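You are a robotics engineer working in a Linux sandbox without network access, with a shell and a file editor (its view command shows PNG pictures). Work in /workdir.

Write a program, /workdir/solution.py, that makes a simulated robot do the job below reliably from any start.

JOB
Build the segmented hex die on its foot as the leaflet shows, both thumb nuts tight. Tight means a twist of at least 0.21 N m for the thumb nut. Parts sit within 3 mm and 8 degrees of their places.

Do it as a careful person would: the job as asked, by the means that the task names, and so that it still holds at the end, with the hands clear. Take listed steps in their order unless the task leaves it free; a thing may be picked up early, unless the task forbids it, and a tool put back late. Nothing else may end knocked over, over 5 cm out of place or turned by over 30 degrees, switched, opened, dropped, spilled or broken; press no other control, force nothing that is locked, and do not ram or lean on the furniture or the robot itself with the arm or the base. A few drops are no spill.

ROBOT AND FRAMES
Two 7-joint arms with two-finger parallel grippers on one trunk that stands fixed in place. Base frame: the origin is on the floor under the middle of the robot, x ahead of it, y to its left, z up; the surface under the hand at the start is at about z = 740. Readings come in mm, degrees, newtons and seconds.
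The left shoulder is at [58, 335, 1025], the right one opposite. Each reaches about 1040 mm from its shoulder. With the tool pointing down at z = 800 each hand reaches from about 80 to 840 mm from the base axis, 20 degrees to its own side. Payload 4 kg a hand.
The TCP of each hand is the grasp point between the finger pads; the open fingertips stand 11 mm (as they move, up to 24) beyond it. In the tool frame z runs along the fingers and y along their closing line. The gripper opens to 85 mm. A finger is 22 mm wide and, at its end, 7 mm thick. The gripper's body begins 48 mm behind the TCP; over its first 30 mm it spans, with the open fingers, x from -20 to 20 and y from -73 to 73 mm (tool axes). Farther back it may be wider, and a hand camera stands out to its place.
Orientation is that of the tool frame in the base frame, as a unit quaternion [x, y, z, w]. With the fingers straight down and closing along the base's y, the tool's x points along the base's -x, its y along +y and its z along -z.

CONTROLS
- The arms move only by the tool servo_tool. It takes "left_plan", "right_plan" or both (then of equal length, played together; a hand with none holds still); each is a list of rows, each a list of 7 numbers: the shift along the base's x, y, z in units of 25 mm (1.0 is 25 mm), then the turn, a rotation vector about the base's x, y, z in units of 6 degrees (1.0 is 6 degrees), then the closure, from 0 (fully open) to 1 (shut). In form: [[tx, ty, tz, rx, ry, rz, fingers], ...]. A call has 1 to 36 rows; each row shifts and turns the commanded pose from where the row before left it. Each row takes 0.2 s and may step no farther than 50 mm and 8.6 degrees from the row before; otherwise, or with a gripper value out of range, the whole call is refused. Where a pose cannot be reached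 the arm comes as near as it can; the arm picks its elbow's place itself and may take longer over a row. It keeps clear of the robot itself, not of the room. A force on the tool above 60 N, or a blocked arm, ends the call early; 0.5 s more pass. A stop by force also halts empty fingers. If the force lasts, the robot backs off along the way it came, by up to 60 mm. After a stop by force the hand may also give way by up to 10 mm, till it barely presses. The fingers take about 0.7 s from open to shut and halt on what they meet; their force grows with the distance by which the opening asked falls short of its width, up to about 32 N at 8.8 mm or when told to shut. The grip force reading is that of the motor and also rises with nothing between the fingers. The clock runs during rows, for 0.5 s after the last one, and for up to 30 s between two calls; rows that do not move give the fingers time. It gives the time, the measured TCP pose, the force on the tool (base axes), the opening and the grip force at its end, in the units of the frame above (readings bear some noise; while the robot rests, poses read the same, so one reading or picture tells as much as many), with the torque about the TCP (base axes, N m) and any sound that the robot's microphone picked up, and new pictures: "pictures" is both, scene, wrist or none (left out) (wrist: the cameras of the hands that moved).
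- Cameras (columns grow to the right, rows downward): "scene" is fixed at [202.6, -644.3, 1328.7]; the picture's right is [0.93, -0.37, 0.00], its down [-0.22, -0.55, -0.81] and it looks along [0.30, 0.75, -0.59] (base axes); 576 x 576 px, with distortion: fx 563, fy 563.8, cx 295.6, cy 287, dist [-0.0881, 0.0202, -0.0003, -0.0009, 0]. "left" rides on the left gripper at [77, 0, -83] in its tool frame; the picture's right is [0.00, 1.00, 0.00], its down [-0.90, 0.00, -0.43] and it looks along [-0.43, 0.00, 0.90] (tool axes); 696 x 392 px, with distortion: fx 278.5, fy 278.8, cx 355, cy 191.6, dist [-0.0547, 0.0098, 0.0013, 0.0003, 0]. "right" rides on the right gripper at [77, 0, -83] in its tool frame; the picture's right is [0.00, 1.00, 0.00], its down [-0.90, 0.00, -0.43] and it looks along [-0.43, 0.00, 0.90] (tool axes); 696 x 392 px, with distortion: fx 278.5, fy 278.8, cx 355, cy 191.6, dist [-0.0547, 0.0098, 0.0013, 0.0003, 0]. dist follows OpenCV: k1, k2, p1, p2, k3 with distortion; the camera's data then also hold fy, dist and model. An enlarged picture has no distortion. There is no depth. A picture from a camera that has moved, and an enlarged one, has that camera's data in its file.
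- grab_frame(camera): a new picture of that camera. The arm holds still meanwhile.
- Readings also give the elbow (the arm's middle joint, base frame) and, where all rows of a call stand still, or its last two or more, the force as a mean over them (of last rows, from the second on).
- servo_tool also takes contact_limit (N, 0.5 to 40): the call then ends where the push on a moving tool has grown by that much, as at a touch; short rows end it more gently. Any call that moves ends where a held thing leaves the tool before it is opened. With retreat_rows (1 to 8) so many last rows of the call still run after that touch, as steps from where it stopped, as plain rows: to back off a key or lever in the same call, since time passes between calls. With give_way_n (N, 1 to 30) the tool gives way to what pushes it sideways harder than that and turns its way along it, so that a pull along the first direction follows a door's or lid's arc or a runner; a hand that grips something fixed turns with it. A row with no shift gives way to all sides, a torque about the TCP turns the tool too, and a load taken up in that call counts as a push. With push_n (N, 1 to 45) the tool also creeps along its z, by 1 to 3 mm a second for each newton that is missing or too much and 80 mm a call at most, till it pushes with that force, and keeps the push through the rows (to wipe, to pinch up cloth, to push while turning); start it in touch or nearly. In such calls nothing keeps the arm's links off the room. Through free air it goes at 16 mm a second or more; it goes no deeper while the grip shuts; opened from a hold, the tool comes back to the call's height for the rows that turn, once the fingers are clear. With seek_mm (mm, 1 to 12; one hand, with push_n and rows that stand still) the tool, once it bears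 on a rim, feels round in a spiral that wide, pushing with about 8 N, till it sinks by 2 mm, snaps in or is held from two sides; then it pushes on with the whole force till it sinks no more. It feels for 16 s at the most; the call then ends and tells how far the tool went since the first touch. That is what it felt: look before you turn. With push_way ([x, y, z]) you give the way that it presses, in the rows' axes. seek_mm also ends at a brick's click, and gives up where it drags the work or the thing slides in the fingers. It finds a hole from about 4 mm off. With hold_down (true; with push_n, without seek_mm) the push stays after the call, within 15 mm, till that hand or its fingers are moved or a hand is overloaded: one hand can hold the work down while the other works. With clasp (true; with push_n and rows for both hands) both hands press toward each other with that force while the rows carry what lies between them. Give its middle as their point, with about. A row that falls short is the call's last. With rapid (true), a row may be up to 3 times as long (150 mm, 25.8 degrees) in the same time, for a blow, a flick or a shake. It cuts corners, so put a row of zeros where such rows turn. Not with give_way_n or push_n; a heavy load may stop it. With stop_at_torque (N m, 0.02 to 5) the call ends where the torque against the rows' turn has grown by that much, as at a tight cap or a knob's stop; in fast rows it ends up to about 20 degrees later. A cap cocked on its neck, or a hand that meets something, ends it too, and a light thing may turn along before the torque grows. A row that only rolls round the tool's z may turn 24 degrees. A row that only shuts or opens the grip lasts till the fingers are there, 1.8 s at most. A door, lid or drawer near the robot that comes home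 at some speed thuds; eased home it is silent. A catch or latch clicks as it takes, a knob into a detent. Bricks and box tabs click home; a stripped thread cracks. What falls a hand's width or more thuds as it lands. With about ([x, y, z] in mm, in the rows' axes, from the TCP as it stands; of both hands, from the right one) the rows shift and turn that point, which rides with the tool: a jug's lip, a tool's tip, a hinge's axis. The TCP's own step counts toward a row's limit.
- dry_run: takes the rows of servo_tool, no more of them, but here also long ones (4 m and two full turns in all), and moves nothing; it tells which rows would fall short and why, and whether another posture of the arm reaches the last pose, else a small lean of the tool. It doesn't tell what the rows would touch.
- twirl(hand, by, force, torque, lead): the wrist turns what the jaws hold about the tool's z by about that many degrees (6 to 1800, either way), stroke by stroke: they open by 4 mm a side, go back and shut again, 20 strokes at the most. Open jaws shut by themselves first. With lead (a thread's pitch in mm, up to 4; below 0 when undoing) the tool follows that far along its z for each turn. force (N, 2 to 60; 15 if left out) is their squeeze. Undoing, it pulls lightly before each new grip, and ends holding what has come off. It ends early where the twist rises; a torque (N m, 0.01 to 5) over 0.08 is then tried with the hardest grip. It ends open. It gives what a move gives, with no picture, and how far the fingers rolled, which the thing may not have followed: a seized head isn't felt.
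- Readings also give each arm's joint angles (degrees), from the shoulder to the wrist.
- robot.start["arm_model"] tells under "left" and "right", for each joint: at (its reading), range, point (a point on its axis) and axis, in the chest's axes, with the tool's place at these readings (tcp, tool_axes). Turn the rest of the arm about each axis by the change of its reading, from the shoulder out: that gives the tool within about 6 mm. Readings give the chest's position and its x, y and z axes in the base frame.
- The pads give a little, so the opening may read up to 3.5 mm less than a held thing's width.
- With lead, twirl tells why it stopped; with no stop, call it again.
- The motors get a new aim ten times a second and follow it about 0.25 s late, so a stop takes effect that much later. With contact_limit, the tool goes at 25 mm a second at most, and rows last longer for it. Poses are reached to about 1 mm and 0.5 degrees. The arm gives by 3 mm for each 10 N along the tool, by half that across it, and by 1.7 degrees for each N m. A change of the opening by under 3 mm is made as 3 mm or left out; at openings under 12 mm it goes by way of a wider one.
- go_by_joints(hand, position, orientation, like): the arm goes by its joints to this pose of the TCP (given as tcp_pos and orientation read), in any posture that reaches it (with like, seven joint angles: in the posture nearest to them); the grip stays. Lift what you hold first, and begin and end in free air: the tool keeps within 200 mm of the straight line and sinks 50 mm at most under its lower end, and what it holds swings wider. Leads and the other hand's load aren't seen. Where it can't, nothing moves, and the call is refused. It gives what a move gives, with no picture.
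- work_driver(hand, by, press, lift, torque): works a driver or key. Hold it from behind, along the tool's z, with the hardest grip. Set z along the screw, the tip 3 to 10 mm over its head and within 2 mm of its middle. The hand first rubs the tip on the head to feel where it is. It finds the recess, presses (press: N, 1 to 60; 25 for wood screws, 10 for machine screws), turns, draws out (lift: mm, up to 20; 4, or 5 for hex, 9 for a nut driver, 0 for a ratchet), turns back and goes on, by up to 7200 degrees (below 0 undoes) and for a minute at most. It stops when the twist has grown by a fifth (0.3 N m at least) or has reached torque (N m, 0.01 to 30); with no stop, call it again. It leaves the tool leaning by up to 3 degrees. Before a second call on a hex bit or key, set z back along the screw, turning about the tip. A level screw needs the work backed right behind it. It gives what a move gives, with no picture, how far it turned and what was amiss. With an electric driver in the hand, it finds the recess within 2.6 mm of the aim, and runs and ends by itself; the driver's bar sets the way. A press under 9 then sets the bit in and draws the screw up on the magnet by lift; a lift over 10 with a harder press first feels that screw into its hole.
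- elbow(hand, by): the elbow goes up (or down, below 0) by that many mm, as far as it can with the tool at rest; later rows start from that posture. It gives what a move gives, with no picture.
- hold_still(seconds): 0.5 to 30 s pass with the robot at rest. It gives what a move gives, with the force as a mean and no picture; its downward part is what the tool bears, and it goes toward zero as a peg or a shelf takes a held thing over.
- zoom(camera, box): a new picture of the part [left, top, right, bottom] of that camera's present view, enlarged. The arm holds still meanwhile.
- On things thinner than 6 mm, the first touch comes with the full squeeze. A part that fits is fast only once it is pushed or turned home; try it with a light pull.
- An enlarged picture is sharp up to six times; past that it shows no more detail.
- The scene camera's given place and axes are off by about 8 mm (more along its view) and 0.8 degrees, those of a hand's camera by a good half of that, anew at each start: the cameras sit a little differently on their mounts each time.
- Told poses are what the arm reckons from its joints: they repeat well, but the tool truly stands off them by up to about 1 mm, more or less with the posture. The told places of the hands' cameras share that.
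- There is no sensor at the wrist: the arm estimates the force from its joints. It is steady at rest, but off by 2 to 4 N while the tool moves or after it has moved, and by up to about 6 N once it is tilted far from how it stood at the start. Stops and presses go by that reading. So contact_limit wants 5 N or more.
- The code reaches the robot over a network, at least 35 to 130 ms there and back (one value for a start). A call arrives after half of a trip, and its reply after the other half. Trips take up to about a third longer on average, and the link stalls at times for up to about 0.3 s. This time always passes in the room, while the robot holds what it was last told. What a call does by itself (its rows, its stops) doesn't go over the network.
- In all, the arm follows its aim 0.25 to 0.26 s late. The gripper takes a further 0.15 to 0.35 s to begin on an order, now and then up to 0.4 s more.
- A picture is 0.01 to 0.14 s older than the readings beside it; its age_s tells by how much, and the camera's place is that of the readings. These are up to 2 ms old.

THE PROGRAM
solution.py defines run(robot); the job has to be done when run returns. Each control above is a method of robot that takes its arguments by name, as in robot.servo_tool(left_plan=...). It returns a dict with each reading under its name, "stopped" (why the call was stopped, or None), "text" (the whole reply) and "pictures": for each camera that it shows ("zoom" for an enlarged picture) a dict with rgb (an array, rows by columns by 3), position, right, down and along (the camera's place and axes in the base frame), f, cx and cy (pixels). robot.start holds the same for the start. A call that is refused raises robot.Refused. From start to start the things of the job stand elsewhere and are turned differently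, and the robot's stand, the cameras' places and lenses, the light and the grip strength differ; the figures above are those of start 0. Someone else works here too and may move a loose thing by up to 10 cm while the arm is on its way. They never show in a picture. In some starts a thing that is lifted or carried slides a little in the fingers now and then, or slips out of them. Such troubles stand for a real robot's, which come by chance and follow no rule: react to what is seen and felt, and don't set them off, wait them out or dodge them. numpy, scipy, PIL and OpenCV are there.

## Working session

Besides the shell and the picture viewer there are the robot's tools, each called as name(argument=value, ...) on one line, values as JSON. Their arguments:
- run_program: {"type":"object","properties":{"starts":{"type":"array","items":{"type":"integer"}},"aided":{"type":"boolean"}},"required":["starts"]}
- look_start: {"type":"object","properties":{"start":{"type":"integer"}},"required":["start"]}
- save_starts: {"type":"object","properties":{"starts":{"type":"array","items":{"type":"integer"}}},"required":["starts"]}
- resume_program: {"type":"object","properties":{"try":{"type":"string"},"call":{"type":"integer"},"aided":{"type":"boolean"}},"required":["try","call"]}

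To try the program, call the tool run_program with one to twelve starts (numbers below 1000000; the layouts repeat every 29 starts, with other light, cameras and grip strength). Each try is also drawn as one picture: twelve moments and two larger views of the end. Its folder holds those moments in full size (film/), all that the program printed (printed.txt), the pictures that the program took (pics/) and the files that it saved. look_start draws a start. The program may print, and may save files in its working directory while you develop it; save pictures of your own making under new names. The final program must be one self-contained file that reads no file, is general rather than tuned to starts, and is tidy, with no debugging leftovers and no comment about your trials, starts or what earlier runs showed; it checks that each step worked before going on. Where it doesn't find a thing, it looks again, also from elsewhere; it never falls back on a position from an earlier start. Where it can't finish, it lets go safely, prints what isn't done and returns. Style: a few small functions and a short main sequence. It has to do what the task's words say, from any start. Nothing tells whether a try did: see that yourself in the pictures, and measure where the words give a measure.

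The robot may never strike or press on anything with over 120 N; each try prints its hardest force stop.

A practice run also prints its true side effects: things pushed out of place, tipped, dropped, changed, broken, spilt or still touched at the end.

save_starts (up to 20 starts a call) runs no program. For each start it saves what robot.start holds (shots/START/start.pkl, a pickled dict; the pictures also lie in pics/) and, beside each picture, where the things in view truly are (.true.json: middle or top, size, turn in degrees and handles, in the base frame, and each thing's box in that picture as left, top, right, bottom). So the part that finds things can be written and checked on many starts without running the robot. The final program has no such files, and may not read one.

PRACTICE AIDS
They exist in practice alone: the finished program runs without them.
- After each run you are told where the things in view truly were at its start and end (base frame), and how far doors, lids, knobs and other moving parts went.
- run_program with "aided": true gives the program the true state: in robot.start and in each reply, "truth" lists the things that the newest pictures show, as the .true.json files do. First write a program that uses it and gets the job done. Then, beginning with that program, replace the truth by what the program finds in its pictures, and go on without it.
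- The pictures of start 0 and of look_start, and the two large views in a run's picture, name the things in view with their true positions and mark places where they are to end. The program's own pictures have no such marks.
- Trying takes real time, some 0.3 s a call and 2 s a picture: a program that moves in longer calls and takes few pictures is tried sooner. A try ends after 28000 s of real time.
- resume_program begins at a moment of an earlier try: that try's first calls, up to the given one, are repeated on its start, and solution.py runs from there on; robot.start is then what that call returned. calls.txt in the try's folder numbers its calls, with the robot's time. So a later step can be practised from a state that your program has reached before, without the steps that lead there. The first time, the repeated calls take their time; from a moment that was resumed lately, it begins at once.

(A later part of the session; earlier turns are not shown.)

```bash
cd /workdir && sed -n 1,480p solution.py
```

```text
"""Builds the segmented hex die on its foot.

The hand cameras are calibrated on the foot, and the parts are found by fitting their edges to the pictures.
Each part is taken, stood upright if need be, lined up by sight, lowered by touch and then inspected.
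Lengths are in mm, angles in degrees, and poses are 4 x 4 matrices in the base frame unless told otherwise.
"""
import collections
import contextlib
import copy
import functools
import itertools

import cv2
import numpy as np
from scipy.optimize import least_squares
from scipy.spatial import ConvexHull
from scipy.spatial.transform import Rotation

# ---------------------------------------------------------------- geometry

X, Y, Z = np.eye(3)


def unit(v):
    v = np.asarray(v, float)
    return v / np.maximum(np.linalg.norm(v, axis=-1, keepdims=True), 1e-9)


def turn(axis, degrees):
    """Rotation matrix about an axis."""
    return cv2.Rodrigues(unit(axis) * np.radians(degrees))[0]


def rotvec(matrix):
    """Rotation vector of a matrix, in degrees."""
    return Rotation.from_matrix(matrix).as_rotvec(degrees=True)


def pose(position=(0, 0, 0), rotation=np.eye(3)):
    T = np.eye(4)
    T[:3, :3], T[:3, 3] = rotation, position
    return T


def twist(v):
    """Small motion from a shift (mm) and a rotation vector (radians)."""
    return pose(v[:3], cv2.Rodrigues(np.array(v[3:6], float))[0])


def inverse(T):
    return pose(-T[:3, :3].T @ T[:3, 3], T[:3, :3].T)


def moved(T, points):
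    return np.asarray(points, float) @ T[:3, :3].T + T[:3, 3]


def shifted(T, shift):
    return pose(T[:3, 3] + shift, T[:3, :3])


def angle_between(a, b):
    return np.degrees(np.arccos(np.clip(unit(a) @ unit(b), -1, 1)))


def heading(v):
    """The turn about z from x to a direction."""
    return np.degrees(np.arctan2(v[1], v[0]))


def apart(A, B):
    """The distance and the angle between two poses."""
    return np.linalg.norm(A[:3, 3] - B[:3, 3]), np.linalg.norm(rotvec(A[:3, :3] @ B[:3, :3].T))


def aligning(a, b):
    """The smallest rotation that takes direction a to direction b."""
    axis = np.cross(a, b)
    if np.linalg.norm(axis) < 1e-6:
        axis = np.cross(a, [0.3, 0.9, 0.1])
    return turn(axis, angle_between(a, b))


RIDGE, VALLEY, SMOOTH = range(3)


class Loft:
    """A convex outline swept through a profile of (offset, height) pairs.

    The profile runs with the material on its left. `sides` holds (direction in degrees, distance)
    of the outline's sides; without it the outline is a point, and the loft is a turned shape.
    """

    def __init__(self, profile, sides=None, at=(0, 0), hollow=False):
        self.profile, self.at, self.hollow = np.array(profile, float), np.array(at, float), hollow
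        self.round = sides is None
        count = int(np.clip(self.profile[:, 0].max() * 3, 24, 60)) // 4 * 4
        sides = np.array([(360 * i / count, 0) for i in range(count)] if self.round else sides, float)
        self.normals = np.c_[np.cos(np.radians(sides[:, 0])), np.sin(np.radians(sides[:, 0]))]
        self.distances = sides[:, 1]

    def corners(self, offset, height):
        pairs = np.stack([self.normals, np.roll(self.normals, 1, 0)], 1)
        if self.round:
            flat = unit(pairs.sum(1)) * offset * (1 + 3.3 / len(pairs) ** 2)
        else:
            reach = np.c_[self.distances, np.roll(self.distances, 1)] + offset
            flat = np.linalg.solve(pairs, reach[..., None])[..., 0]
        return np.c_[flat + self.at, np.full(len(flat), height)]

    def edges(self):
        """Rows of (start, end, first face normal, second face normal, kind)."""
        runs = np.diff(self.profile, axis=0)
        faces = [np.c_[self.normals * dz, np.full(len(self.normals), -ds)] for ds, dz in unit(runs)]
        rings = [self.corners(*vertex) for vertex in self.profile]
        rows = []
        for k in range(1, len(runs)):
            bend = runs[k - 1, 0] * runs[k, 1] - runs[k - 1, 1] * runs[k, 0]
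            rows += zip(rings[k], np.roll(rings[k], -1, 0), faces[k - 1], faces[k],
                        itertools.repeat(RIDGE if bend > 0 else VALLEY))
        for k in np.flatnonzero(runs[:, 1] > 2.5):
            before = np.roll(faces[k], 1, 0)
            kinds = np.where((faces[k] * before).sum(1) > 0.93, SMOOTH, RIDGE)
            rows += zip(rings[k], rings[k + 1], faces[k], before, kinds)
        return rows

    def contains(self, points):
        flat = points[..., :2] - self.at
        if self.round:
            offset = np.hypot(flat[..., 0], flat[..., 1])
        else:
            offset = (flat @ self.normals.T - self.distances).max(-1)
        inside = np.zeros(offset.shape, bool)
        for (s0, z0), (s1, z1) in zip(self.profile, self.profile[1:]):
            if z0 != z1:
                share = (points[..., 2] - z0) / (z1 - z0)
                inside ^= (share >= 0) & (share < 1) & (offset < s0 + share * (s1 - s0))
        return inside


class Shape:
    """A solid made of lofts, with points along its edges."""

    def __init__(self, *lofts, spacing=1.5):
        self.lofts = lofts
        rows = []
        for loft in lofts:
            for start, end, first, second, kind in loft.edges():
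                length = np.linalg.norm(end - start)
                count = max(1, round(length / spacing))
                rows += [(start + (end - start) * (i + 0.5) / count, unit(end - start), first, second, kind,
                          length / count) for i in range(count)]
        self.points, self.tangents, self.first, self.second, self.kinds, self.lengths = map(np.array, zip(*rows))
        self.radius, self.sketches = np.linalg.norm(self.points, axis=1).max(), {}

    def contains(self, points):
        inside = np.zeros(points.shape[:-1], bool)
        for loft in self.lofts:
            inside = inside & ~loft.contains(points) if loft.hollow else inside | loft.contains(points)
        return inside

    def hides(self, points, eye):
        """Which of the points, given in the shape's frame, it hides from the eye."""
        rays = unit(eye - points)
        near = np.linalg.norm(np.cross(points, rays), axis=1) < self.radius
        hidden = np.zeros(len(points), bool)
        steps = np.cumsum(np.linspace(0.7, 5, 34))[:, None, None]
        hidden[near] = self.contains(points[near] + steps * rays[near]).any(0)
        return hidden

    def visible(self, eye):
        """Indices of the edge points that show from the eye, given in the shape's frame."""
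        rays = unit(eye - self.points)
        a, b = (rays * self.first).sum(1), (rays * self.second).sum(1)
        shown = np.select([self.kinds == RIDGE, self.kinds == VALLEY],
                          [np.maximum(a, b) > 0.03, np.minimum(a, b) > 0.03], a * b < 0)
        index = np.flatnonzero(shown)
        lifted = self.points[index] + 0.25 * unit(self.first[index] + self.second[index])
        return index[~self.hides(lifted, eye)]

    def sketch(self, eye):
        """A thinned set of the edge points that show from about that side."""
        key = tuple(np.round(unit(eye) * 9))
        if key not in self.sketches:
            index = self.visible(unit(key) * 400)
            cells = np.round(np.c_[self.points[index] / 4, np.abs(self.tangents[index]) * 1.4])
            self.sketches[key] = index[np.unique(cells, axis=0, return_index=True)[1]]
        return self.sketches[key]


# ---------------------------------------------------------------- the kit

def hexagon(apothem):
    return [(60 * i, apothem) for i in range(6)]


def rectangle(half_length, half_width):
    return [(0, half_length), (90, half_width), (180, half_length), (270, half_width)]


def prism(sides, low, high, chamfer, at=(0, 0)):
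    c = chamfer
    return Loft([(-c - 1, low), (-c, low), (0, low + c), (0, high - c), (-c, high), (-c - 1, high)], sides, at)


def tube(inner, outer, half, inner_chamfer, outer_chamfer):
    a, b, middle = inner_chamfer, outer_chamfer, (inner + outer) / 2
    return Loft([(middle, -half), (outer - b, -half), (outer, b - half), (outer, half - b), (outer - b, half),
                 (inner + a, half), (inner, half - a), (inner, a - half), (inner + a, -half), (middle, -half)])


def bore(radius, half, x=0):
    return Loft([(radius + 2, half), (radius + 1, half), (radius, half - 1), (radius, 1 - half),
                 (radius + 1, -half), (radius + 2, -half)], at=(x, 0), hollow=True)


def stud(x):
    return Loft([(9, 0), (7, 0), (7, 36.5), (6.5, 37), (4, 37), (4, 58.1), (3, 60), (0, 60)], at=(x, 0))


STUD_X, STUD_TOP = 50, 60
BOARD_Z, TABLE_Z, TABLE_FRONT = -24, -36, -220
BOARD_HALF = np.array([290, 130])
SEGMENT_RADIUS = 17.15

FOOT = Shape(prism(rectangle(66, 40), BOARD_Z, 0, 0.6),
             Loft([(27, 0), (25.5, 0), (24.35, -1.15), (24.35, -8), (0, -8)], hollow=True),
             Loft([(2, -8), (0, -8), (0, -1.15), (-1.15, 0), (-3, 0)], hexagon(10.17)),
             stud(-STUD_X), stud(STUD_X), spacing=2.5)
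SEGMENT = Shape(prism([(a, 23.81 - SEGMENT_RADIUS * np.cos(np.radians(a))) for a in range(-25, 26, 10)]
                      + [(120, 8.465), (180, 6.8), (240, 8.465)], -18, 18, 0.9))
RING = Shape(tube(24.45, 29.5, 13, 1.4, 0.6))
BAR = Shape(prism(hexagon(10), -30, 30, 1.45))
WASHER = Shape(tube(12.2, 23.4, 4.5, 1, 0.6))
PLATE = Shape(prism(rectangle(63, 22), -4.5, 4.5, 0.6), bore(12.45, 4.5), bore(4.65, 4.5, -STUD_X),
              bore(4.65, 4.5, STUD_X), spacing=2.5)
NUT = Shape(Loft([(6, -8), (7.4, -8), (8, -7.4), (8, -2), (13.1, -2), (13.7, -1.3), (13.7, 7.3), (13.1, 8),
                  (4.9, 8), (4.3, 7.4), (4.3, -7.4), (4.9, -8), (6, -8)]))
LEAFLET_HALF, LEAFLET_LEAN = np.array([148.5, 210]), 30
LEAFLET = Shape(prism(rectangle(*LEAFLET_HALF), -1, 0, 0.2), spacing=6)


def angles(span, step):
    return np.linspace(-span / 2, span / 2, max(1, round(span / step)), endpoint=False)


class Part:
    """A kind of thing.

    stances: the ways it rests, as (its own direction that points down, the range of yaw that looks different).
    folds, flips: its symmetry about its axis, and whether it is the same upside down.
    pinches: the turns about its axis at which the jaws can hold it; the first suits building it in.
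    tips: how high over its middle the fingertips may be for that, the best first.
    entry: how high over the foot the things stand that it is lowered over or between.
    fall: how high over its seat it may be let go.
    """

    def __init__(self, name, shape, stances, count=1, folds=1, flips=True, pinches=(0,), tips=(), entry=28, fall=0):
        self.name, self.shape, self.count, self.pinches, self.tips = name, shape, count, pinches, tips
        self.round, self.flips, self.entry, self.fall = folds > 6, flips, entry, fall
        self.spins = [pose(rotation=turn(Z, 360 * k / folds)) for k in range(folds)]
        self.planes = ConvexHull(shape.points).equations
        thinned = np.unique(np.round(shape.points / 3), axis=0, return_index=True)[1]
        self.skin, self.normals = shape.points[thinned], (shape.first + shape.second)[thinned]
        spread = np.random.default_rng(0).uniform(self.skin.min(0), self.skin.max(0), (600, 3))
        self.core, self.half = spread[shape.contains(spread)], shape.points[:, 2].max()
        self.rests = [[turn(Z, yaw) @ aligning(down, -Z) for yaw in angles(span, 230 / shape.radius)]
                      for down, span in stances]

    def tumbles(self):
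        """Turns that cover all the ways it may have fallen, in groups by how far its axis leans."""
        step = np.clip(230 / self.shape.radius, 7, 15)
        rolls = angles(360 / len(self.spins), max(7, 230 / np.abs(self.skin[:, :2]).max()))
        return [[turn(Z, yaw) @ turn(Y, lean) @ turn(Z, roll)
                 for yaw in angles(360, step / np.sin(np.radians(lean))) for roll in rolls]
                for lean in np.arange(step / 2, 90 if self.flips else 180, step)]

    def encloses(self, points, depth=1):
        return (points @ self.planes[:, :3].T + self.planes[:, 3]).max(1) < -depth

    def alike(self, T):
        """The poses that look the same as this one."""
        if self.round and abs(T[2, 2]) < 0.995:
            T = T @ pose(rotation=turn(Z, heading(T[2])))
        ends = [T, T @ pose(rotation=turn(X, 180))] if self.flips else [T]
        return [end @ spin for end in ends for spin in self.spins]


def tipped(degrees):
    return turn(Y, degrees) @ -Z


P_FOOT = Part("foot", FOOT, [(-Z, 180)])
P_LEAFLET = Part("leaflet", LEAFLET, [(tipped(90 - LEAFLET_LEAN), 40)])
P_SEGMENT = Part("segment", SEGMENT, [(-Z, 360), (X, 180), (-X, 180), (turn(Z, 120) @ X, 360)], count=6,
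                 pinches=(90, 0, 60, 120), tips=(7.5,), fall=11)
P_RING = Part("stress ring", RING, [(-Z, 0), (tipped(20), 360), (X, 180)], folds=24, tips=(-3, 3))
P_BAR = Part("hex bar", BAR, [(-Z, 60), (X, 180)], folds=6, pinches=(30, 0), tips=(8, 18))
P_WASHER = Part("washer", WASHER, [(-Z, 0), (tipped(25), 360), (X, 180)], folds=24, tips=(-2.8, -0.5),
                entry=STUD_TOP)
P_PLATE = Part("clamp plate", PLATE, [(-Z, 180)], folds=2, tips=(-2.8,), entry=STUD_TOP)
P_NUT = Part("thumb nut", NUT, [(-Z, 0), (Z, 0), (tipped(24), 360), (tipped(50), 360), (X, 360)], count=2,
             folds=24, flips=False, tips=(-2.5, 0.5), entry=STUD_TOP, fall=9)
PARTS = P_SEGMENT, P_RING, P_BAR, P_WASHER, P_PLATE, P_NUT

# The leaflet's order, with each place in the foot's frame.
PLACES = [*((P_SEGMENT, pose(rotation=turn(Z, 60 * k)) @ pose([SEGMENT_RADIUS + 0.15, 0, 10]))
            for k in (0, 2, 4, 1, 3, 5)),
          (P_RING, pose([0, 0, 13])), (P_BAR, pose([0, 0, 30])), (P_WASHER, pose([0, 0, 32.5])),
          (P_PLATE, pose([0, 0, 41.5])), (P_NUT, pose([-STUD_X, 0, 54])), (P_NUT, pose([STUD_X, 0, 54]))]


# ---------------------------------------------------------------- seeing

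CAMERA_AXES = np.array([Y, unit([-0.9023, 0, -0.431]), unit([-0.431, 0, 0.9023])]).T
NOMINAL_MOUNT = pose([77, 0, -83], CAMERA_AXES)
DIRECTIONS, BORDER = 12, 60


class View:
    """An undistorted picture with the pose of the tool that took it."""

    def __init__(self, picture, tool, mount, gap):
        self.rgb, self.tool, self.mount, self.gap = picture["rgb"], tool, mount, gap
        self.focal, self.centre = picture["f"], np.array([picture["cx"], picture["cy"]])
        self.size, self.camera = np.array(self.rgb.shape[1::-1]), tool @ mount
        self.eye, self.back = self.camera[:3, 3], inverse(self.camera)
        self.image = cv2.GaussianBlur(np.log(self.rgb.astype(np.float32) + 22), (0, 0), 0.8)
        steps = np.linalg.norm(self.image[::3, 2::3][:, :200] - self.image[::3, :-2:3][:, :200], axis=2) / 2
        self.faint = max(0.012, 2.5 * float(np.median(steps)))
        self.maps = self.shrink = None

    def from_tool(self):
        """The same picture, with the tool's frame in place of the base frame."""
        view = copy.copy(self)
        view.tool, view.camera, view.eye, view.back = pose(), self.mount, self.mount[:3, 3], inverse(self.mount)
        return view

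    def project(self, points):
        seen = moved(self.back, points)
        return seen[..., :2] / np.maximum(seen[..., 2:], 1) * self.focal + self.centre

    def covers(self, pixels, margin=3):
        return ((pixels > margin) & (pixels < self.size - margin)).all(-1)

    def scale(self, point):
        """Pixels to the millimetre at a point."""
        return self.focal / max(moved(self.back, point)[2], 1)

    def map_edges(self, point):
        """Maps, for each direction, how much an edge near each cell stands out; cells are 0.7 mm at the point."""
        if self.maps is not None:
            return
        self.shrink = min(1, 1.4 / self.scale(point))
        image = cv2.resize(self.image, None, fx=self.shrink, fy=self.shrink, interpolation=cv2.INTER_AREA)
        dx, dy = cv2.Sobel(image, -1, 1, 0, scale=1 / 8), cv2.Sobel(image, -1, 0, 1, scale=1 / 8)
        slopes = [np.linalg.norm(dx * float(np.cos(a)) + dy * float(np.sin(a)), axis=2)
                  for a in np.arange(DIRECTIONS) * np.pi / DIRECTIONS]
        free = np.ones(image.shape[:2], np.float32)
        for box in finger_boxes(self.gap):
            corners = self.project(moved(self.tool, list(itertools.product(*box.T)))) * self.shrink
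            cv2.fillConvexPoly(free, cv2.convexHull(corners.astype(np.int32)), 0)
        free, maps = cv2.erode(free, np.ones((7, 7))), []
        for across, along in zip(slopes, np.roll(slopes, DIRECTIONS // 2, 0)):
            strength = np.maximum(across - 1.5 * along - 0.012, 0)
            near = cv2.GaussianBlur(cv2.dilate(strength / (strength + 0.03), np.ones((3, 3))), (0, 0), 1)
            salience = (near - 0.12 - 0.7 * cv2.blur(near, (25, 25))) * free
            maps.append(np.pad(np.rint(salience * 127).astype(np.int8), BORDER))
        self.maps = np.array(maps)

    def cells(self, pixels):
        """Flat indices of pixels in one of the edge maps."""
        cells = np.rint((pixels + 0.5) * self.shrink - 0.5).astype(np.int32) + BORDER
        return cells[..., 1] * self.maps.shape[2] + cells[..., 0]

    def shown(self, shape, T, others=()):
        """Indices of the shape's edge points that neither it, the others nor the fingers hide."""
        index = shape.visible(moved(inverse(T), self.eye))
        points = moved(T, shape.points[index])
        keep = self.covers(self.project(points))
        keep &= ~behind_fingers(moved(inverse(self.tool), points), self.mount[:3, 3], self.gap)
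        for other, place in others:
            back = inverse(place)
            keep[keep] = ~other.hides(moved(back, points[keep]), moved(back, self.eye))
        return index[keep]

    def probe(self, shape, T, index, reach):
        """Where the edge points fall, their normals, and the edges met along them within `reach` pixels."""
        points = moved(T, shape.points[index])
        pixels = self.project(points)
        run = (self.project(points + 0.1 * shape.tangents[index] @ T[:3, :3].T) - pixels) * 10
        along = unit(run)
        normals = along[:, ::-1] * [-1, 1]
        steps = np.arange(-np.ceil(reach) - 3, np.ceil(reach) + 3.5)
        lanes = []
        for side in (-2, 0, 2):
            grid = ((pixels + side * along)[:, None] + normals[:, None] * steps[:, None]).astype(np.float32)
            lanes.append(cv2.remap(self.image, grid, None, cv2.INTER_LINEAR, borderMode=cv2.BORDER_REPLICATE))
        profile = sum(lanes) / 3
        slope = np.linalg.norm(profile[:, 2:] - profile[:, :-2], axis=2) / 2
        sideways = np.linalg.norm(lanes[2] - lanes[0], axis=2)[:, 2:-2] / 4
        before, peak, after = slope[:, :-2], slope[:, 1:-1], slope[:, 2:]
        offsets = steps[2:-2] + np.clip(0.5 * (before - after) / np.minimum(before - 2 * peak + after, -1e-9), -.5, .5)
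        strength = np.where((peak >= before) & (peak > after), np.maximum(peak - 1.5 * sideways - self.faint / 2, 0), 0)
        lengths = shape.lengths[index] * np.linalg.norm(run, axis=1) / self.scale(T[:3, 3])
        return points, normals, offsets, strength / (strength + self.faint), lengths


def finger_boxes(gap):
    """Corner pairs of boxes that hold the fingers and their links, in the tool's frame."""
    g, t = gap / 2, tip_reach(gap)
    one = np.array([[[-11, g, t - 38], [11, g + 7.3, t]],
                    [[-10, g, t - 45], [10, g + 14, t - 6]],
                    [[-19, g - 1, t - 58], [19, g + 15, t - 36]],
                    [[-14, g, t - 58], [14, g + 34, t - 42]],
                    [[-19, min(g, 20), t - 74], [19, min(g + 46, 76), t - 58]]])
    other = one * [1, -1, 1]
    return np.concatenate([one, np.stack([other.min(1), other.max(1)], 1)])


def tip_reach(gap):
    """How far the fingertips stand beyond the TCP at an opening."""
    return np.sqrt(57.5 ** 2 - (gap / 2 - 5.7) ** 2) - 33.3


def behind_fingers(points, eye, gap):
    boxes = finger_boxes(gap) + np.array([[-0.4], [0.4]])
    rays = points - eye
    shares = (boxes[:, :, None] - eye) / np.where(np.abs(rays) < 1e-6, 1e-6, rays)
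    enter, leave = shares.min(1).max(-1), shares.max(1).min(-1)
    return ((enter < leave) & (enter < 1)).any(0)


def sweep(shape, rotation, centres, views):
    """The edge evidence for the shape, turned so, at each of some places that lie close together."""
    middle, total = centres.mean(0), np.zeros(len(centres))
    for view in views:
        index = shape.sketch((view.eye - middle) @ rotation)
        points = middle + shape.points[index] @ rotation.T
        pixels = view.project(points)
        keep = view.covers(pixels, -BORDER / 3 / view.shrink)
        run = view.project(points[keep] + shape.tangents[index[keep]] @ rotation.T) - pixels[keep]
        direction = np.rint(np.arctan2(run[:, 0], -run[:, 1]) / np.pi * DIRECTIONS).astype(np.int32) % DIRECTIONS
        cells = direction * view.maps[0].size + view.cells(pixels[keep]) - view.cells(view.project(middle))
        evidence = view.maps.take(cells[:, None] + view.cells(view.project(centres)), mode="clip")
        lengths = np.linalg.norm(run, axis=1) / view.scale(middle)
        total += lengths.astype(np.float32) @ evidence.astype(np.float32) / 127
    return total


def edge_rows(view, shape, T, index, blur):
    """Least-squares rows that draw the shape's edges to the picture's: points, directions, gaps, weights."""
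    scale = view.scale(T[:3, 3])
    width = max(blur * scale, 0.8)
    points, normals, offsets, evidence, lengths = view.probe(shape, T, index, 2.5 * width)
    pull = evidence * np.exp(-0.5 * (offsets / width) ** 2)
    total = pull.sum(1) + 1e-9
    seen = moved(view.back, points)
    directions = np.c_[normals, -(normals * seen[:, :2]).sum(1) / seen[:, 2]] * (view.focal / seen[:, 2:] / scale)
    weights = lengths * total / (total + 0.25) * (scale / width) ** 2 * 0.25
    return points, directions @ view.camera[:3, :3].T, (pull * offsets).sum(1) / total / scale, weights


def support(shape, T, views, others=()):
    """How well the pictures bear a pose out: (evidence in mm of edge, share of the edges that are there)."""
    found = expected = 0
    for view in views:
        index = view.shown(shape, T, others)
        if len(index):
            width = max(0.2 * view.scale(T[:3, 3]), 0.9)
            _, _, offsets, evidence, lengths = view.probe(shape, T, index, 2.5 * width)
            found += lengths @ (evidence * np.exp(-0.5 * (offsets / width) ** 2)).max(1)
            expected += lengths.sum()
    return found - 0.25 * expected, found / max(expected, 30)


def fit(shape, T, views, slack, blurs, others=(), anchor=None):
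    """Moves a pose till the shape's edges lie on those in the pictures.
```

```bash
cd /workdir && sed -n 480,960p solution.py
```

```text
    `slack` tells how far it may stray from the anchor, along and about the base axes (mm, degrees).
    """
    anchor = T if anchor is None else anchor
    stiffness = np.diag(1 / np.r_[slack[:3], np.radians(slack[3:])] ** 2)
    damping = np.diag([1, 1, 1, 300, 300, 300]) * 0.02
    for step, blur in enumerate(blurs):
        if step % 3 == 0:
            shown = [(view, view.shown(shape, T, others)) for view in views]
        strayed = np.r_[T[:3, 3] - anchor[:3, 3], cv2.Rodrigues(T[:3, :3] @ anchor[:3, :3].T)[0][:, 0]]
        normal, push = stiffness + damping / blur ** 2, -stiffness @ strayed
        for view, index in shown:
            if len(index):
                points, directions, gaps, weights = edge_rows(view, shape, T, index, blur)
                rows = np.c_[directions, np.cross(points - T[:3, 3], directions)]
                normal, push = normal + rows.T * weights @ rows, push + rows.T * weights @ gaps
        change = np.linalg.solve(normal, push)
        T = pose(T[:3, 3] + change[:3], cv2.Rodrigues(change[3:])[0] @ T[:3, :3])
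    return T


COARSE, FINE = (2, 1.5, 1.2, 0.9, 0.7, 0.5, 0.35, 0.25, 0.2), (0.4, 0.3, 0.25, 0.2, 0.15, 0.15)


def polish(shape, T, views, slack, others=(), anchor=None):
    """A fine fit, begun from several sides, since every chamfer shows two edges."""
    anchor = T if anchor is None else anchor
    best = fit(shape, T, views, slack, FINE, others, anchor)
    score = support(shape, best, views, others)
    axes = views[0].camera[:3, :3]
    ray = unit(best[:3, 3] - views[0].camera[:3, 3])
    for shift in (*(sign * 0.8 * axes[:, k] for k in (0, 1) for sign in (1, -1)), 2 * ray, -2 * ray):
        trial = fit(shape, shifted(best, shift), views, slack, FINE, others, anchor)
        trial_score = support(shape, trial, views, others)
        if trial_score[0] > score[0]:
            best, score = trial, trial_score
    return best, score


# ---------------------------------------------------------------- what lies where

MAP_CORNER, MAP_SIZE = np.array([-100, -1000]), (1300, 2000)
FIXTURES = [(0, 0, *BOARD_HALF, BOARD_Z), (-240, 88, 5, 29, -16), (-160, 88, 5, 29, -16),
            (0, 0, 46, 49, -16), (0, 0, 74, 24, -16), (0, 0, 66, 40, 0)]
AROUND = np.array([[1, 1, 0], [-1, 1, 0], [-1, -1, 0], [1, -1, 0]])
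PATCH = 72
LOOSE = np.array([4, 4, 2, 8, 8, 12.0])


class Thing:
    def __init__(self, part, place, evidence=0.0, share=0.0):
        self.part, self.pose, self.evidence, self.share = part, place, evidence, share

    @property
    def centre(self):
        return self.pose[:3, 3]

    @property
    def skin(self):
        return moved(self.pose, self.part.skin)

    def overlaps(self, other):
        if np.linalg.norm(self.centre - other.centre) > self.part.shape.radius + other.part.shape.radius:
            return False
        return any(b.part.encloses(moved(inverse(b.pose), a.centre + (a.skin - a.centre) * scale)).any()
                   for a, b in ((self, other), (other, self)) for scale in (0.2, 0.5, 0.8))


def paint(heights, points):
    """Raises a height map, within the points' outline, to the highest of them."""
    cells = np.rint((points[:, :2] - MAP_CORNER) * 8).astype(np.int32)[:, ::-1]
    low, high = np.maximum(cells.min(0) // 8, 0), cells.max(0) // 8 + 2
    window = heights[low[1]:high[1], low[0]:high[0]]
    if window.size:
        outline = cv2.convexHull((cells - low * 8).astype(np.int32))
        inside = cv2.fillConvexPoly(np.zeros(window.shape, np.uint8), outline, 1, shift=3) > 0
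        window[inside] = np.maximum(window[inside], points[:, 2].max())


def map_cells(points):
    return np.rint(points[..., :2]).astype(np.int32) @ np.array([MAP_SIZE[1], 1], np.int32)


def height_at(heights, points):
    return heights.take(map_cells(points[..., :2] - MAP_CORNER), mode="clip")


def widened(heights, margin):
    """A height map with all that stands on it made wider, or narrower, by a margin."""
    return (cv2.dilate if margin > 0 else cv2.erode)(heights, np.ones((2 * abs(margin) + 1,) * 2))


def settled(floor, part, rotation, places):
    """The centres at which a part, turned so, rests on a height map over these places."""
    points = part.skin @ rotation.T
    points = points[(points[:, 2] < points[:, 2].min() + 26) & (part.normals @ rotation[2] < 0)]
    under = floor.take(map_cells(places[:, :2] - MAP_CORNER) + map_cells(points)[:, None], mode="clip")
    return np.c_[places[:, :2], (under - points[:, 2:].astype(np.float32)).max(0)]


def best_views(views, point, count=3):
    """The views that hold a point farthest inside their frames."""
    margins = [np.minimum(view.project(point), view.size - view.project(point)).min() / view.scale(point)
               for view in views]
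    return [views[k] for k in np.argsort(margins)[::-1][:count] if margins[k] > 0]


def guesses(floor, rests, views, centre, patches, choose=best_views):
    """Coarse poses at which parts may lie, within some square patches about a centre; the likeliest first.

    `rests` holds, for each part, groups of turns to try.
    """
    found, cells = [], np.arange(1.5, PATCH, 3) - PATCH / 2
    grid = np.dstack(np.meshgrid(cells, cells, [0])).reshape(-1, 3)
    for view in views:
        view.map_edges(centre)
    for i, j in itertools.product(*(np.arange(count) - (count - 1) / 2 for count in patches)):
        middle = centre + [PATCH * i, PATCH * j, 0]
        near = choose(views, middle)
        for part in rests if near else ():
            for rotations in rests[part]:
                centres = [settled(floor, part, rotation, grid + middle) for rotation in rotations]
                scores = np.array([sweep(part.shape, *rest, near) for rest in zip(rotations, centres)]) / len(near)
                best = scores.max(0).reshape(len(cells), -1)
                for k in np.flatnonzero((best == widened(best, 3)) & (best > 7)):
                    n = scores[:, k].argmax()
                    found.append(Thing(part, pose(centres[n][k], rotations[n]), scores[n, k]))
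    return sorted(found, key=lambda thing: -thing.evidence)


def locate(part, height, views, centre, patches, slack):
    """The best fit of a large thing that stands at about a given height."""
    floor, found = np.full(MAP_SIZE, height, np.float32), [Thing(part, None)]
    for guess in guesses(floor, {part: part.rests}, views, centre, patches, lambda views, _: views)[:4]:
        place = fit(part.shape, guess.pose, views, np.array(slack), (4, 4, 3, 2.5) + COARSE)
        found.append(Thing(part, place, *support(part.shape, place, views)))
    return max(found, key=lambda thing: thing.evidence)


class Bench:
    """The foot on its board, the leaflet, the loose parts and those built in."""

    def __init__(self, foot):
        self.foot, self.loose, self.built, self.tightened = foot, [], {}, set()
        self.ground = np.full(MAP_SIZE, foot[2, 3] + TABLE_Z, np.float32)
        for x, y, half_x, half_y, top in FIXTURES:
            paint(self.ground, moved(foot, AROUND * [half_x, half_y, 0] + [x, y, top]))
        self.fixed, self.inset = self.ground.copy(), widened(self.ground, -4)
        for x in (-STUD_X, STUD_X):
            paint(self.fixed, moved(foot, stud(x).corners(7, 37)))
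            paint(self.fixed, moved(foot, stud(x).corners(4.5, STUD_TOP)))

    def stand_leaflet(self, panel):
        """Takes the leaflet, and the room behind its front, as an obstacle; no part is sought there."""
        before = self.fixed.copy()
        for x in np.arange(-LEAFLET_HALF[0], LEAFLET_HALF[0], 2):
            edge = moved(panel, [[x, LEAFLET_HALF[1] + 3, 1], [x, -LEAFLET_HALF[1] - 3, 1]])
            paint(self.fixed, np.r_[edge, edge - 200 * unit(panel[:3, 2] * [1, 1, 0])])
        self.inset[self.fixed > before + 12] = np.inf

    def place(self, step):
        return self.foot @ PLACES[step][1]

    def steps_left(self):
        return [step for step in range(len(PLACES)) if step not in self.built]

    def wanted(self, part):
        return part.count - sum(thing.part is part for thing in self.built.values())

    def likely(self, part):
        """The best-seen loose things of a kind, as many as are still wanted."""
        things = sorted((thing for thing in self.loose if thing.part is part), key=lambda thing: -thing.evidence)
        return things[:self.wanted(part)]

    def misses(self, part):
        return len(self.likely(part)) < self.wanted(part)

    def forget(self, thing):
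        """Drops what was taken to lie loose where this thing is."""
        self.loose = [other for other in self.loose if not thing.overlaps(other)]

    def obstacles(self, but=None):
        heights = self.fixed.copy()
        for thing in itertools.chain(self.built.values(), *map(self.likely, PARTS)):
            if thing is not but:
                paint(heights, thing.skin)
        return heights

    def hiders(self, but=None):
        return [(FOOT, self.foot)] + [(thing.part.shape, thing.pose) for thing in self.built.values()
                                      if thing is not but]

    def has_room(self, thing):
        """Whether a pose keeps out of the board, the leaflet, the foot and what is built."""
        inner, core = thing.centre + (thing.skin - thing.centre) * 0.7, moved(thing.pose, thing.part.core)
        over_pocket = np.linalg.norm((inner - self.foot[:3, 3])[:, :2], axis=1) < 24
        return ((inner[:, 2] + 2 + 8 * over_pocket > height_at(self.inset, inner)).all()
                and sum(shape.contains(moved(inverse(T), core)).mean() for shape, T in self.hiders()) < 0.15)

    def refined(self, thing, views):
        shape, views = thing.part.shape, best_views(views, thing.centre)
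        others = self.hiders() if np.linalg.norm(thing.centre - self.foot[:3, 3]) < 150 else ()
        place = fit(shape, thing.pose, views, LOOSE, COARSE[1:], others)
        evidence, share = support(shape, place, views, others)
        return Thing(thing.part, self.levelled(thing.part, place), evidence / max(len(views), 2), share)

    def levelled(self, part, place):
        """A pose made plumb or level if it nearly is, and then kept out of the ground."""
        axis = place[:3, 2]
        for straight in (Z * np.sign(axis[2]), axis * [1, 1, 0]):
            if angle_between(axis, straight) < 4:
                place = pose(place[:3, 3], aligning(axis, straight) @ place[:3, :3])
                sunk = height_at(self.ground, place[:3, 3]) - moved(place, part.skin)[:, 2].min()
                return shifted(place, sunk * Z) if -1.5 < sunk < 2.5 else place
        return place

    def identify(self, views, centre, patches, fallen=None):
        """Finds the loose parts within some patches about a centre, in place of those known there.

        They are sought in their usual rests; a kind that has `fallen` is sought in all poses.
        """
        floor = (self.fixed if fallen else self.ground).copy()
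        for thing in self.built.values():
            paint(floor, thing.skin)
        rests = {fallen: fallen.tumbles} if fallen else {part: part.rests for part in PARTS if self.wanted(part)}
        trials = [guess for guess in guesses(widened(floor, -2), rests, views, centre, patches)
                  if guess.evidence > 0.4 * guess.part.shape.radius and self.has_room(guess)]

        def within(thing, margin):
            return (np.abs(thing.centre - centre)[:2] < np.array(patches) * PATCH / 2 + margin).all()

        trials += [thing for thing in self.loose if within(thing, 25)]
        found = []
        for thing in sorted((self.refined(trial, views) for trial in trials), key=lambda trial: -trial.evidence):
            if thing.share > 0.42 and self.has_room(thing) and not any(map(thing.overlaps, found)):
                found.append(thing)
        self.loose = found + [thing for thing in self.loose
                              if not within(thing, 0) and not any(map(thing.overlaps, found))]
        return found


# ---------------------------------------------------------------- the arms

UPPER_ARM, FOREARM, WRIST = 420.8, 314.3, 309.5
DOWN = np.diag([-1.0, 1.0, -1.0])
TOOL_AT_ZERO = np.diag([-1.0, -1.0, 1.0])
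FULL_GAP, EMPTY_GAP = 85, 4
MOST_ROWS, LONGEST_LEG = 36, 50


class Trouble(Exception):
    """A step did not go as meant."""


class Lost(Trouble):
    """A part is nowhere to be found."""


class Hand:
    def __init__(self, robot, side):
        self.robot, self.side, self.sign = robot, side, 1 if side == "left" else -1
        model = robot.start["arm_model"][side]
        self.chest = pose(robot.start["chest position"], np.array(robot.start["chest axes"]).T)
        self.shoulder = np.array(model["point"][1])
        self.limits = np.array(model["range"])
        self.signs = np.array([-self.sign, 1, self.sign, 1, self.sign, 1, self.sign])
        self.mount, self.bias, self.closure = NOMINAL_MOUNT, np.zeros(3), 0.0
        self.lens, self.load, self.other = robot.start["pictures"][side], None, None
        self.weights, self.offsets, self.shunned = np.diag([0.002] * 3 + [0.04] * 3), np.zeros(6), []
        self.read(robot.start)
        self.aim = self.pose

    def read(self, reply):
        self.reply, key = reply, self.side + "_"
        self.pose = pose(self.bias + reply[key + "tcp_pos"], Rotation.from_quat(reply[key + "orientation"]).as_matrix())
        self.gap, self.squeeze = reply[key + "finger_gap"], reply[key + "finger_force"]
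        self.joints = np.array(reply[key + "joint angles"])

    def call(self, control, goal, **arguments):
        """Runs a control that should bring the tool to a goal; tells why it was stopped, if it was."""
        try:
            self.read(getattr(self.robot, control)(**arguments))
        except self.robot.Refused as refusal:
            return f"refused, {refusal}"
        stopped = self.reply["stopped"] or ("out of reach" if "out of reach" in self.reply["text"] else None)
        self.aim = self.pose if stopped else goal
        if stopped == "out of reach":
            self.shunned.append(goal)
        if stopped and "left the tool" in stopped:
            self.read(self.robot.hold_still(seconds=1.5))
        if self.load and self.gap < EMPTY_GAP:
            name, self.load = self.load.part.name, None
            raise Trouble(f"the {name} has left the fingers")
        return stopped

    def chain(self, joints):
        """The tool's pose, the elbow and the wrist at these joint angles."""
        q = joints * self.signs
        upper = turn(Z, q[0]) @ turn(Y, q[1])
        lower = upper @ turn(Z, q[2]) @ turn(Y, q[3])
        tool = lower @ turn(Z, q[4]) @ turn(Y, q[5]) @ turn(Z, q[6]) @ TOOL_AT_ZERO
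        elbow = self.shoulder + UPPER_ARM * upper[:, 2]
        wrist = elbow + FOREARM * lower[:, 2]
        return self.chest @ pose(wrist + WRIST * tool[:, 2], tool), *moved(self.chest, [elbow, wrist])

    def posture(self, T, swivels=(15, 0, 30, -15, 45, -30, 60)):
        """The easiest joint angles that reach a pose and their strain, or None and infinity.

        The arm keeps away from the other shoulder, and poses near those that have failed count as strained.
        """
        failures = sum((np.abs(T - failed)[:3] < [0.3, 0.3, 0.3, 40]).all() for failed in self.shunned)
        T = inverse(self.chest) @ T
        span = T[:3, 3] - WRIST * T[:3, 2] - self.shoulder
        length, axis = np.linalg.norm(span), unit(span)
        best, least = None, np.inf
        if not 270 < length < UPPER_ARM + FOREARM - 8:
            return best, least
        along = (length ** 2 + UPPER_ARM ** 2 - FOREARM ** 2) / (2 * length)
        for swivel in swivels:
            out = turn(axis, -self.sign * swivel) @ unit(Z - axis * axis[2])
            elbow = axis * along + out * np.sqrt(UPPER_ARM ** 2 - along ** 2)
            q, frame = [], np.eye(3)
            for limb in (elbow, span - elbow, T[:3, 2]):
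                q += [heading(limb @ frame), angle_between(limb, frame[:, 2])]
                frame = frame @ turn(Z, q[-2]) @ turn(Y, q[-1])
            roll = frame.T @ T[:3, :3] @ TOOL_AT_ZERO
            joints = np.r_[q, heading(roll[:, 0])] * self.signs
            room = np.minimum(joints - self.limits[:, 0], self.limits[:, 1] - joints).min()
            strain = abs(swivel - 15) / 60 + max(0, 25 - room) / 8 + max(0, 25 - q[5]) / 8 + 4 * failures
            limbs = self.shoulder + [elbow, (elbow + span) / 2, span, span + WRIST / 2 * T[:3, 2]]
            spacing = np.linalg.norm((limbs - self.other.shoulder)[:, :2], axis=1).min()
            if room > 7 and spacing > 220 and strain < least:
                best, least = joints, strain
        return best, least

    def line(self, T, step=25, via=(), **options):
        """Moves straight to a pose, or by way of some others; tells why it was stopped, if it was."""
        rows = []
        for start, end in itertools.pairwise([self.aim, *via, T]):
            shift, rotation = end[:3, 3] - start[:3, 3], rotvec(end[:3, :3] @ start[:3, :3].T)
            count = int(np.ceil(max(np.linalg.norm(shift) / step, np.linalg.norm(rotation) / 7, 0.1)))
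            rows += [[*map(float, shift / count / 25), *map(float, rotation / count / 6), self.closure]] * count
        for first in range(0, len(rows), MOST_ROWS):
            stopped = self.call("servo_tool", T, **{self.side + "_plan": rows[first:first + MOST_ROWS]}, **options)
            if stopped:
                return stopped
        return None

    def move(self, T, step=25):
        """Moves straight through free air."""
        stopped = self.line(T, step)
        if stopped:
            raise Trouble(f"the {self.side} hand was stopped: {stopped}")

    def feel(self, T, limit=6, step=2):
        """Moves gently toward a pose, till it meets something; tells how far it fell short."""
        way = unit(T[:3, 3] - self.aim[:3, 3])
        if "row's line" in (self.line(T, step, contact_limit=limit) or ""):
            self.aim = shifted(T, way * (way @ (self.pose[:3, 3] - T[:3, 3])))
        return apart(T, self.pose)[0]

    def roll(self, degrees, sink=0, **options):
        """Turns the tool about its own z and moves along it; tells why it was stopped, if it was."""
        count, axis = int(np.ceil(abs(degrees) / 24)), self.aim[:3, 2]
        row = [*map(float, axis * sink / count / 25), *map(float, axis * degrees / count / 6), self.closure]
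        return self.call("servo_tool", self.aim @ pose(sink * Z, turn(Z, degrees)),
                         **{self.side + "_plan": [row] * count}, **options)

    def jump(self, T, joints):
        """Goes to a pose by the joints, in legs too short for a detour; tells whether the arm found a way."""
        legs = np.linspace(self.joints, joints, int(np.abs(joints - self.joints)[:6].max() / LONGEST_LEG) + 2)[1:]
        for like, goal in zip(legs, [self.chain(like)[0] for like in legs[:-1]] + [T]):
            stopped = self.call("go_by_joints", goal, hand=self.side, position=(goal[:3, 3] - self.bias).tolist(),
                                orientation=Rotation.from_matrix(goal[:3, :3]).as_quat().tolist(), like=like.tolist())
            if stopped and stopped.startswith("refused"):
                return False
            if stopped:
                raise Trouble(f"the {self.side} arm was stopped: {stopped}")
        return True

    def jaws(self, gap):
        closure = float(np.clip(1 - gap / FULL_GAP, 0, 1))
        if closure != self.closure:
            self.closure = closure
            self.line(self.aim)

    def outline(self):
        """Points all over the hand and what it holds, in the tool's frame."""
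        points = tool_points(round(self.gap))
        return np.r_[points, self.load.skin] if self.load else points

    def view(self, point, span):
        """An enlarged picture about a point, `span` mm high there."""
        lens, seen = self.lens, moved(inverse(self.pose @ self.mount), point)
        size = np.array(lens["rgb"].shape[1::-1])
        half = size / 2 * np.clip(lens["f"] * span / seen[2] / size[1], 1 / 6, 1)
        middle = np.clip(seen[:2] / seen[2] * lens["f"] + [lens["cx"], lens["cy"]], half, size - half)
        box = np.round(np.r_[middle - half, middle + half]).astype(int).tolist()
        picture = self.robot.zoom(camera=self.side, box=box)["pictures"]["zoom"]
        return View(picture, self.tool_in(picture), self.mount, self.gap)

    def tool_in(self, picture):
        """The tool's pose by a picture's data, which are finer than the readings but stand off them a little.

        That offset has one part fixed to the tool and one fixed to the base; both are fitted to all pictures so far.
        """
        axes = np.array([picture["right"], picture["down"], picture["along"]]).T
        rotation = Rotation.from_matrix(axes @ CAMERA_AXES.T).as_matrix()
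        told, ways = self.bias + picture["position"] - rotation @ NOMINAL_MOUNT[:3, 3], np.c_[rotation, np.eye(3)]
        self.weights += ways.T @ ways
        self.offsets += ways.T @ (self.pose[:3, 3] - told)
        return pose(told + ways @ np.linalg.solve(self.weights, self.offsets), rotation)


def upright_tool(position, yaw):
    return pose(position, turn(Z, yaw) @ DOWN)


# ---------------------------------------------------------------- planning grips

BODY = np.array([[[-20, -76, -95], [20, 76, -48]], [[-43, -43, -260], [43, 43, -82]],
                 [[-57, -18, -123], [-31, 18, -83]], [[30, -24, -125], [101, 24, -82]],
                 [[30, -46, -166], [82, 46, -145]], [[-50, -50, -360], [50, 50, -260]]])
PAD_HALF, PAD_LENGTH = 11, 37
SPARE_GAP = 8


def box_points(box, spacing):
    axes = [np.linspace(low, high, int(np.ceil((high - low) / spacing)) + 1) for low, high in box.T]
    points = np.stack(np.meshgrid(*axes), -1).reshape(-1, 3)
    return points[((points == box[0]) | (points == box[1])).any(1)]


@functools.lru_cache(None)
def tool_points(gap):
    """Points all over the hand, in the tool's frame."""
    fingers = [box_points(box, 4 if k % 5 < 2 else 9) for k, box in enumerate(finger_boxes(gap))]
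    return np.concatenate(fingers + [box_points(box + [[-3], [3]], 14) for box in BODY])


def clearance(heights, T, points):
    """How far the points, moved by a pose, stay over a height map."""
    points = moved(T, points)
    return (points[:, 2] - height_at(heights, points)).min()


def way_out(tool):
    """The steepest direction in which open jaws leave what lies between them."""
    return unit(Z - tool[:3, 1] * tool[2, 1])


@functools.lru_cache(None)
def pinch(part, azimuth):
    """The width of a part between the jaws, the points that they touch on either side, and their middle."""
    closing = turn(Z, azimuth) @ Y
    shape, sides, extremes = part.shape, [], []
    for way in (closing, -closing):
        short = (shape.points @ way).max() - shape.points @ way
        facing = np.maximum(shape.first @ way, shape.second @ way) > 0.96
        sides.append(shape.points[(short < 0.35) | facing & (short < 1.6) & (not part.round)])
        extremes.append(shape.points[short < 0.35].mean(0))
    return round(float(np.ptp(shape.points @ closing)), 1), sides, sum(extremes) / 2 * [1, 1, 0]


def grip(part, azimuth, pitch, height, depth):
    """The tool's pose in a part's frame, its tips `depth` beyond the point at `height` on the line of touch."""
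    width, _, middle = pinch(part, azimuth)
    rotation = turn(Z, azimuth) @ turn(Y, pitch) @ DOWN
    return pose(middle + [0, 0, height] + rotation[:, 2] * (depth - tip_reach(width)), rotation)


def weakness(part, azimuth, G):
    """How poorly the pads hold a part: by how little they overlap it, and how far off its middle."""
    width, sides, _ = pinch(part, azimuth)
    worst = 0
    for side in sides:
        points = moved(inverse(G), side)
        behind = tip_reach(width) - points[:, 2]
        margins = np.minimum(PAD_HALF - np.abs(points[:, 0]), np.minimum(behind, PAD_LENGTH - behind))
        held = side[margins > 0]
        if len(held) < 3 or margins.max() < 1.2:
```

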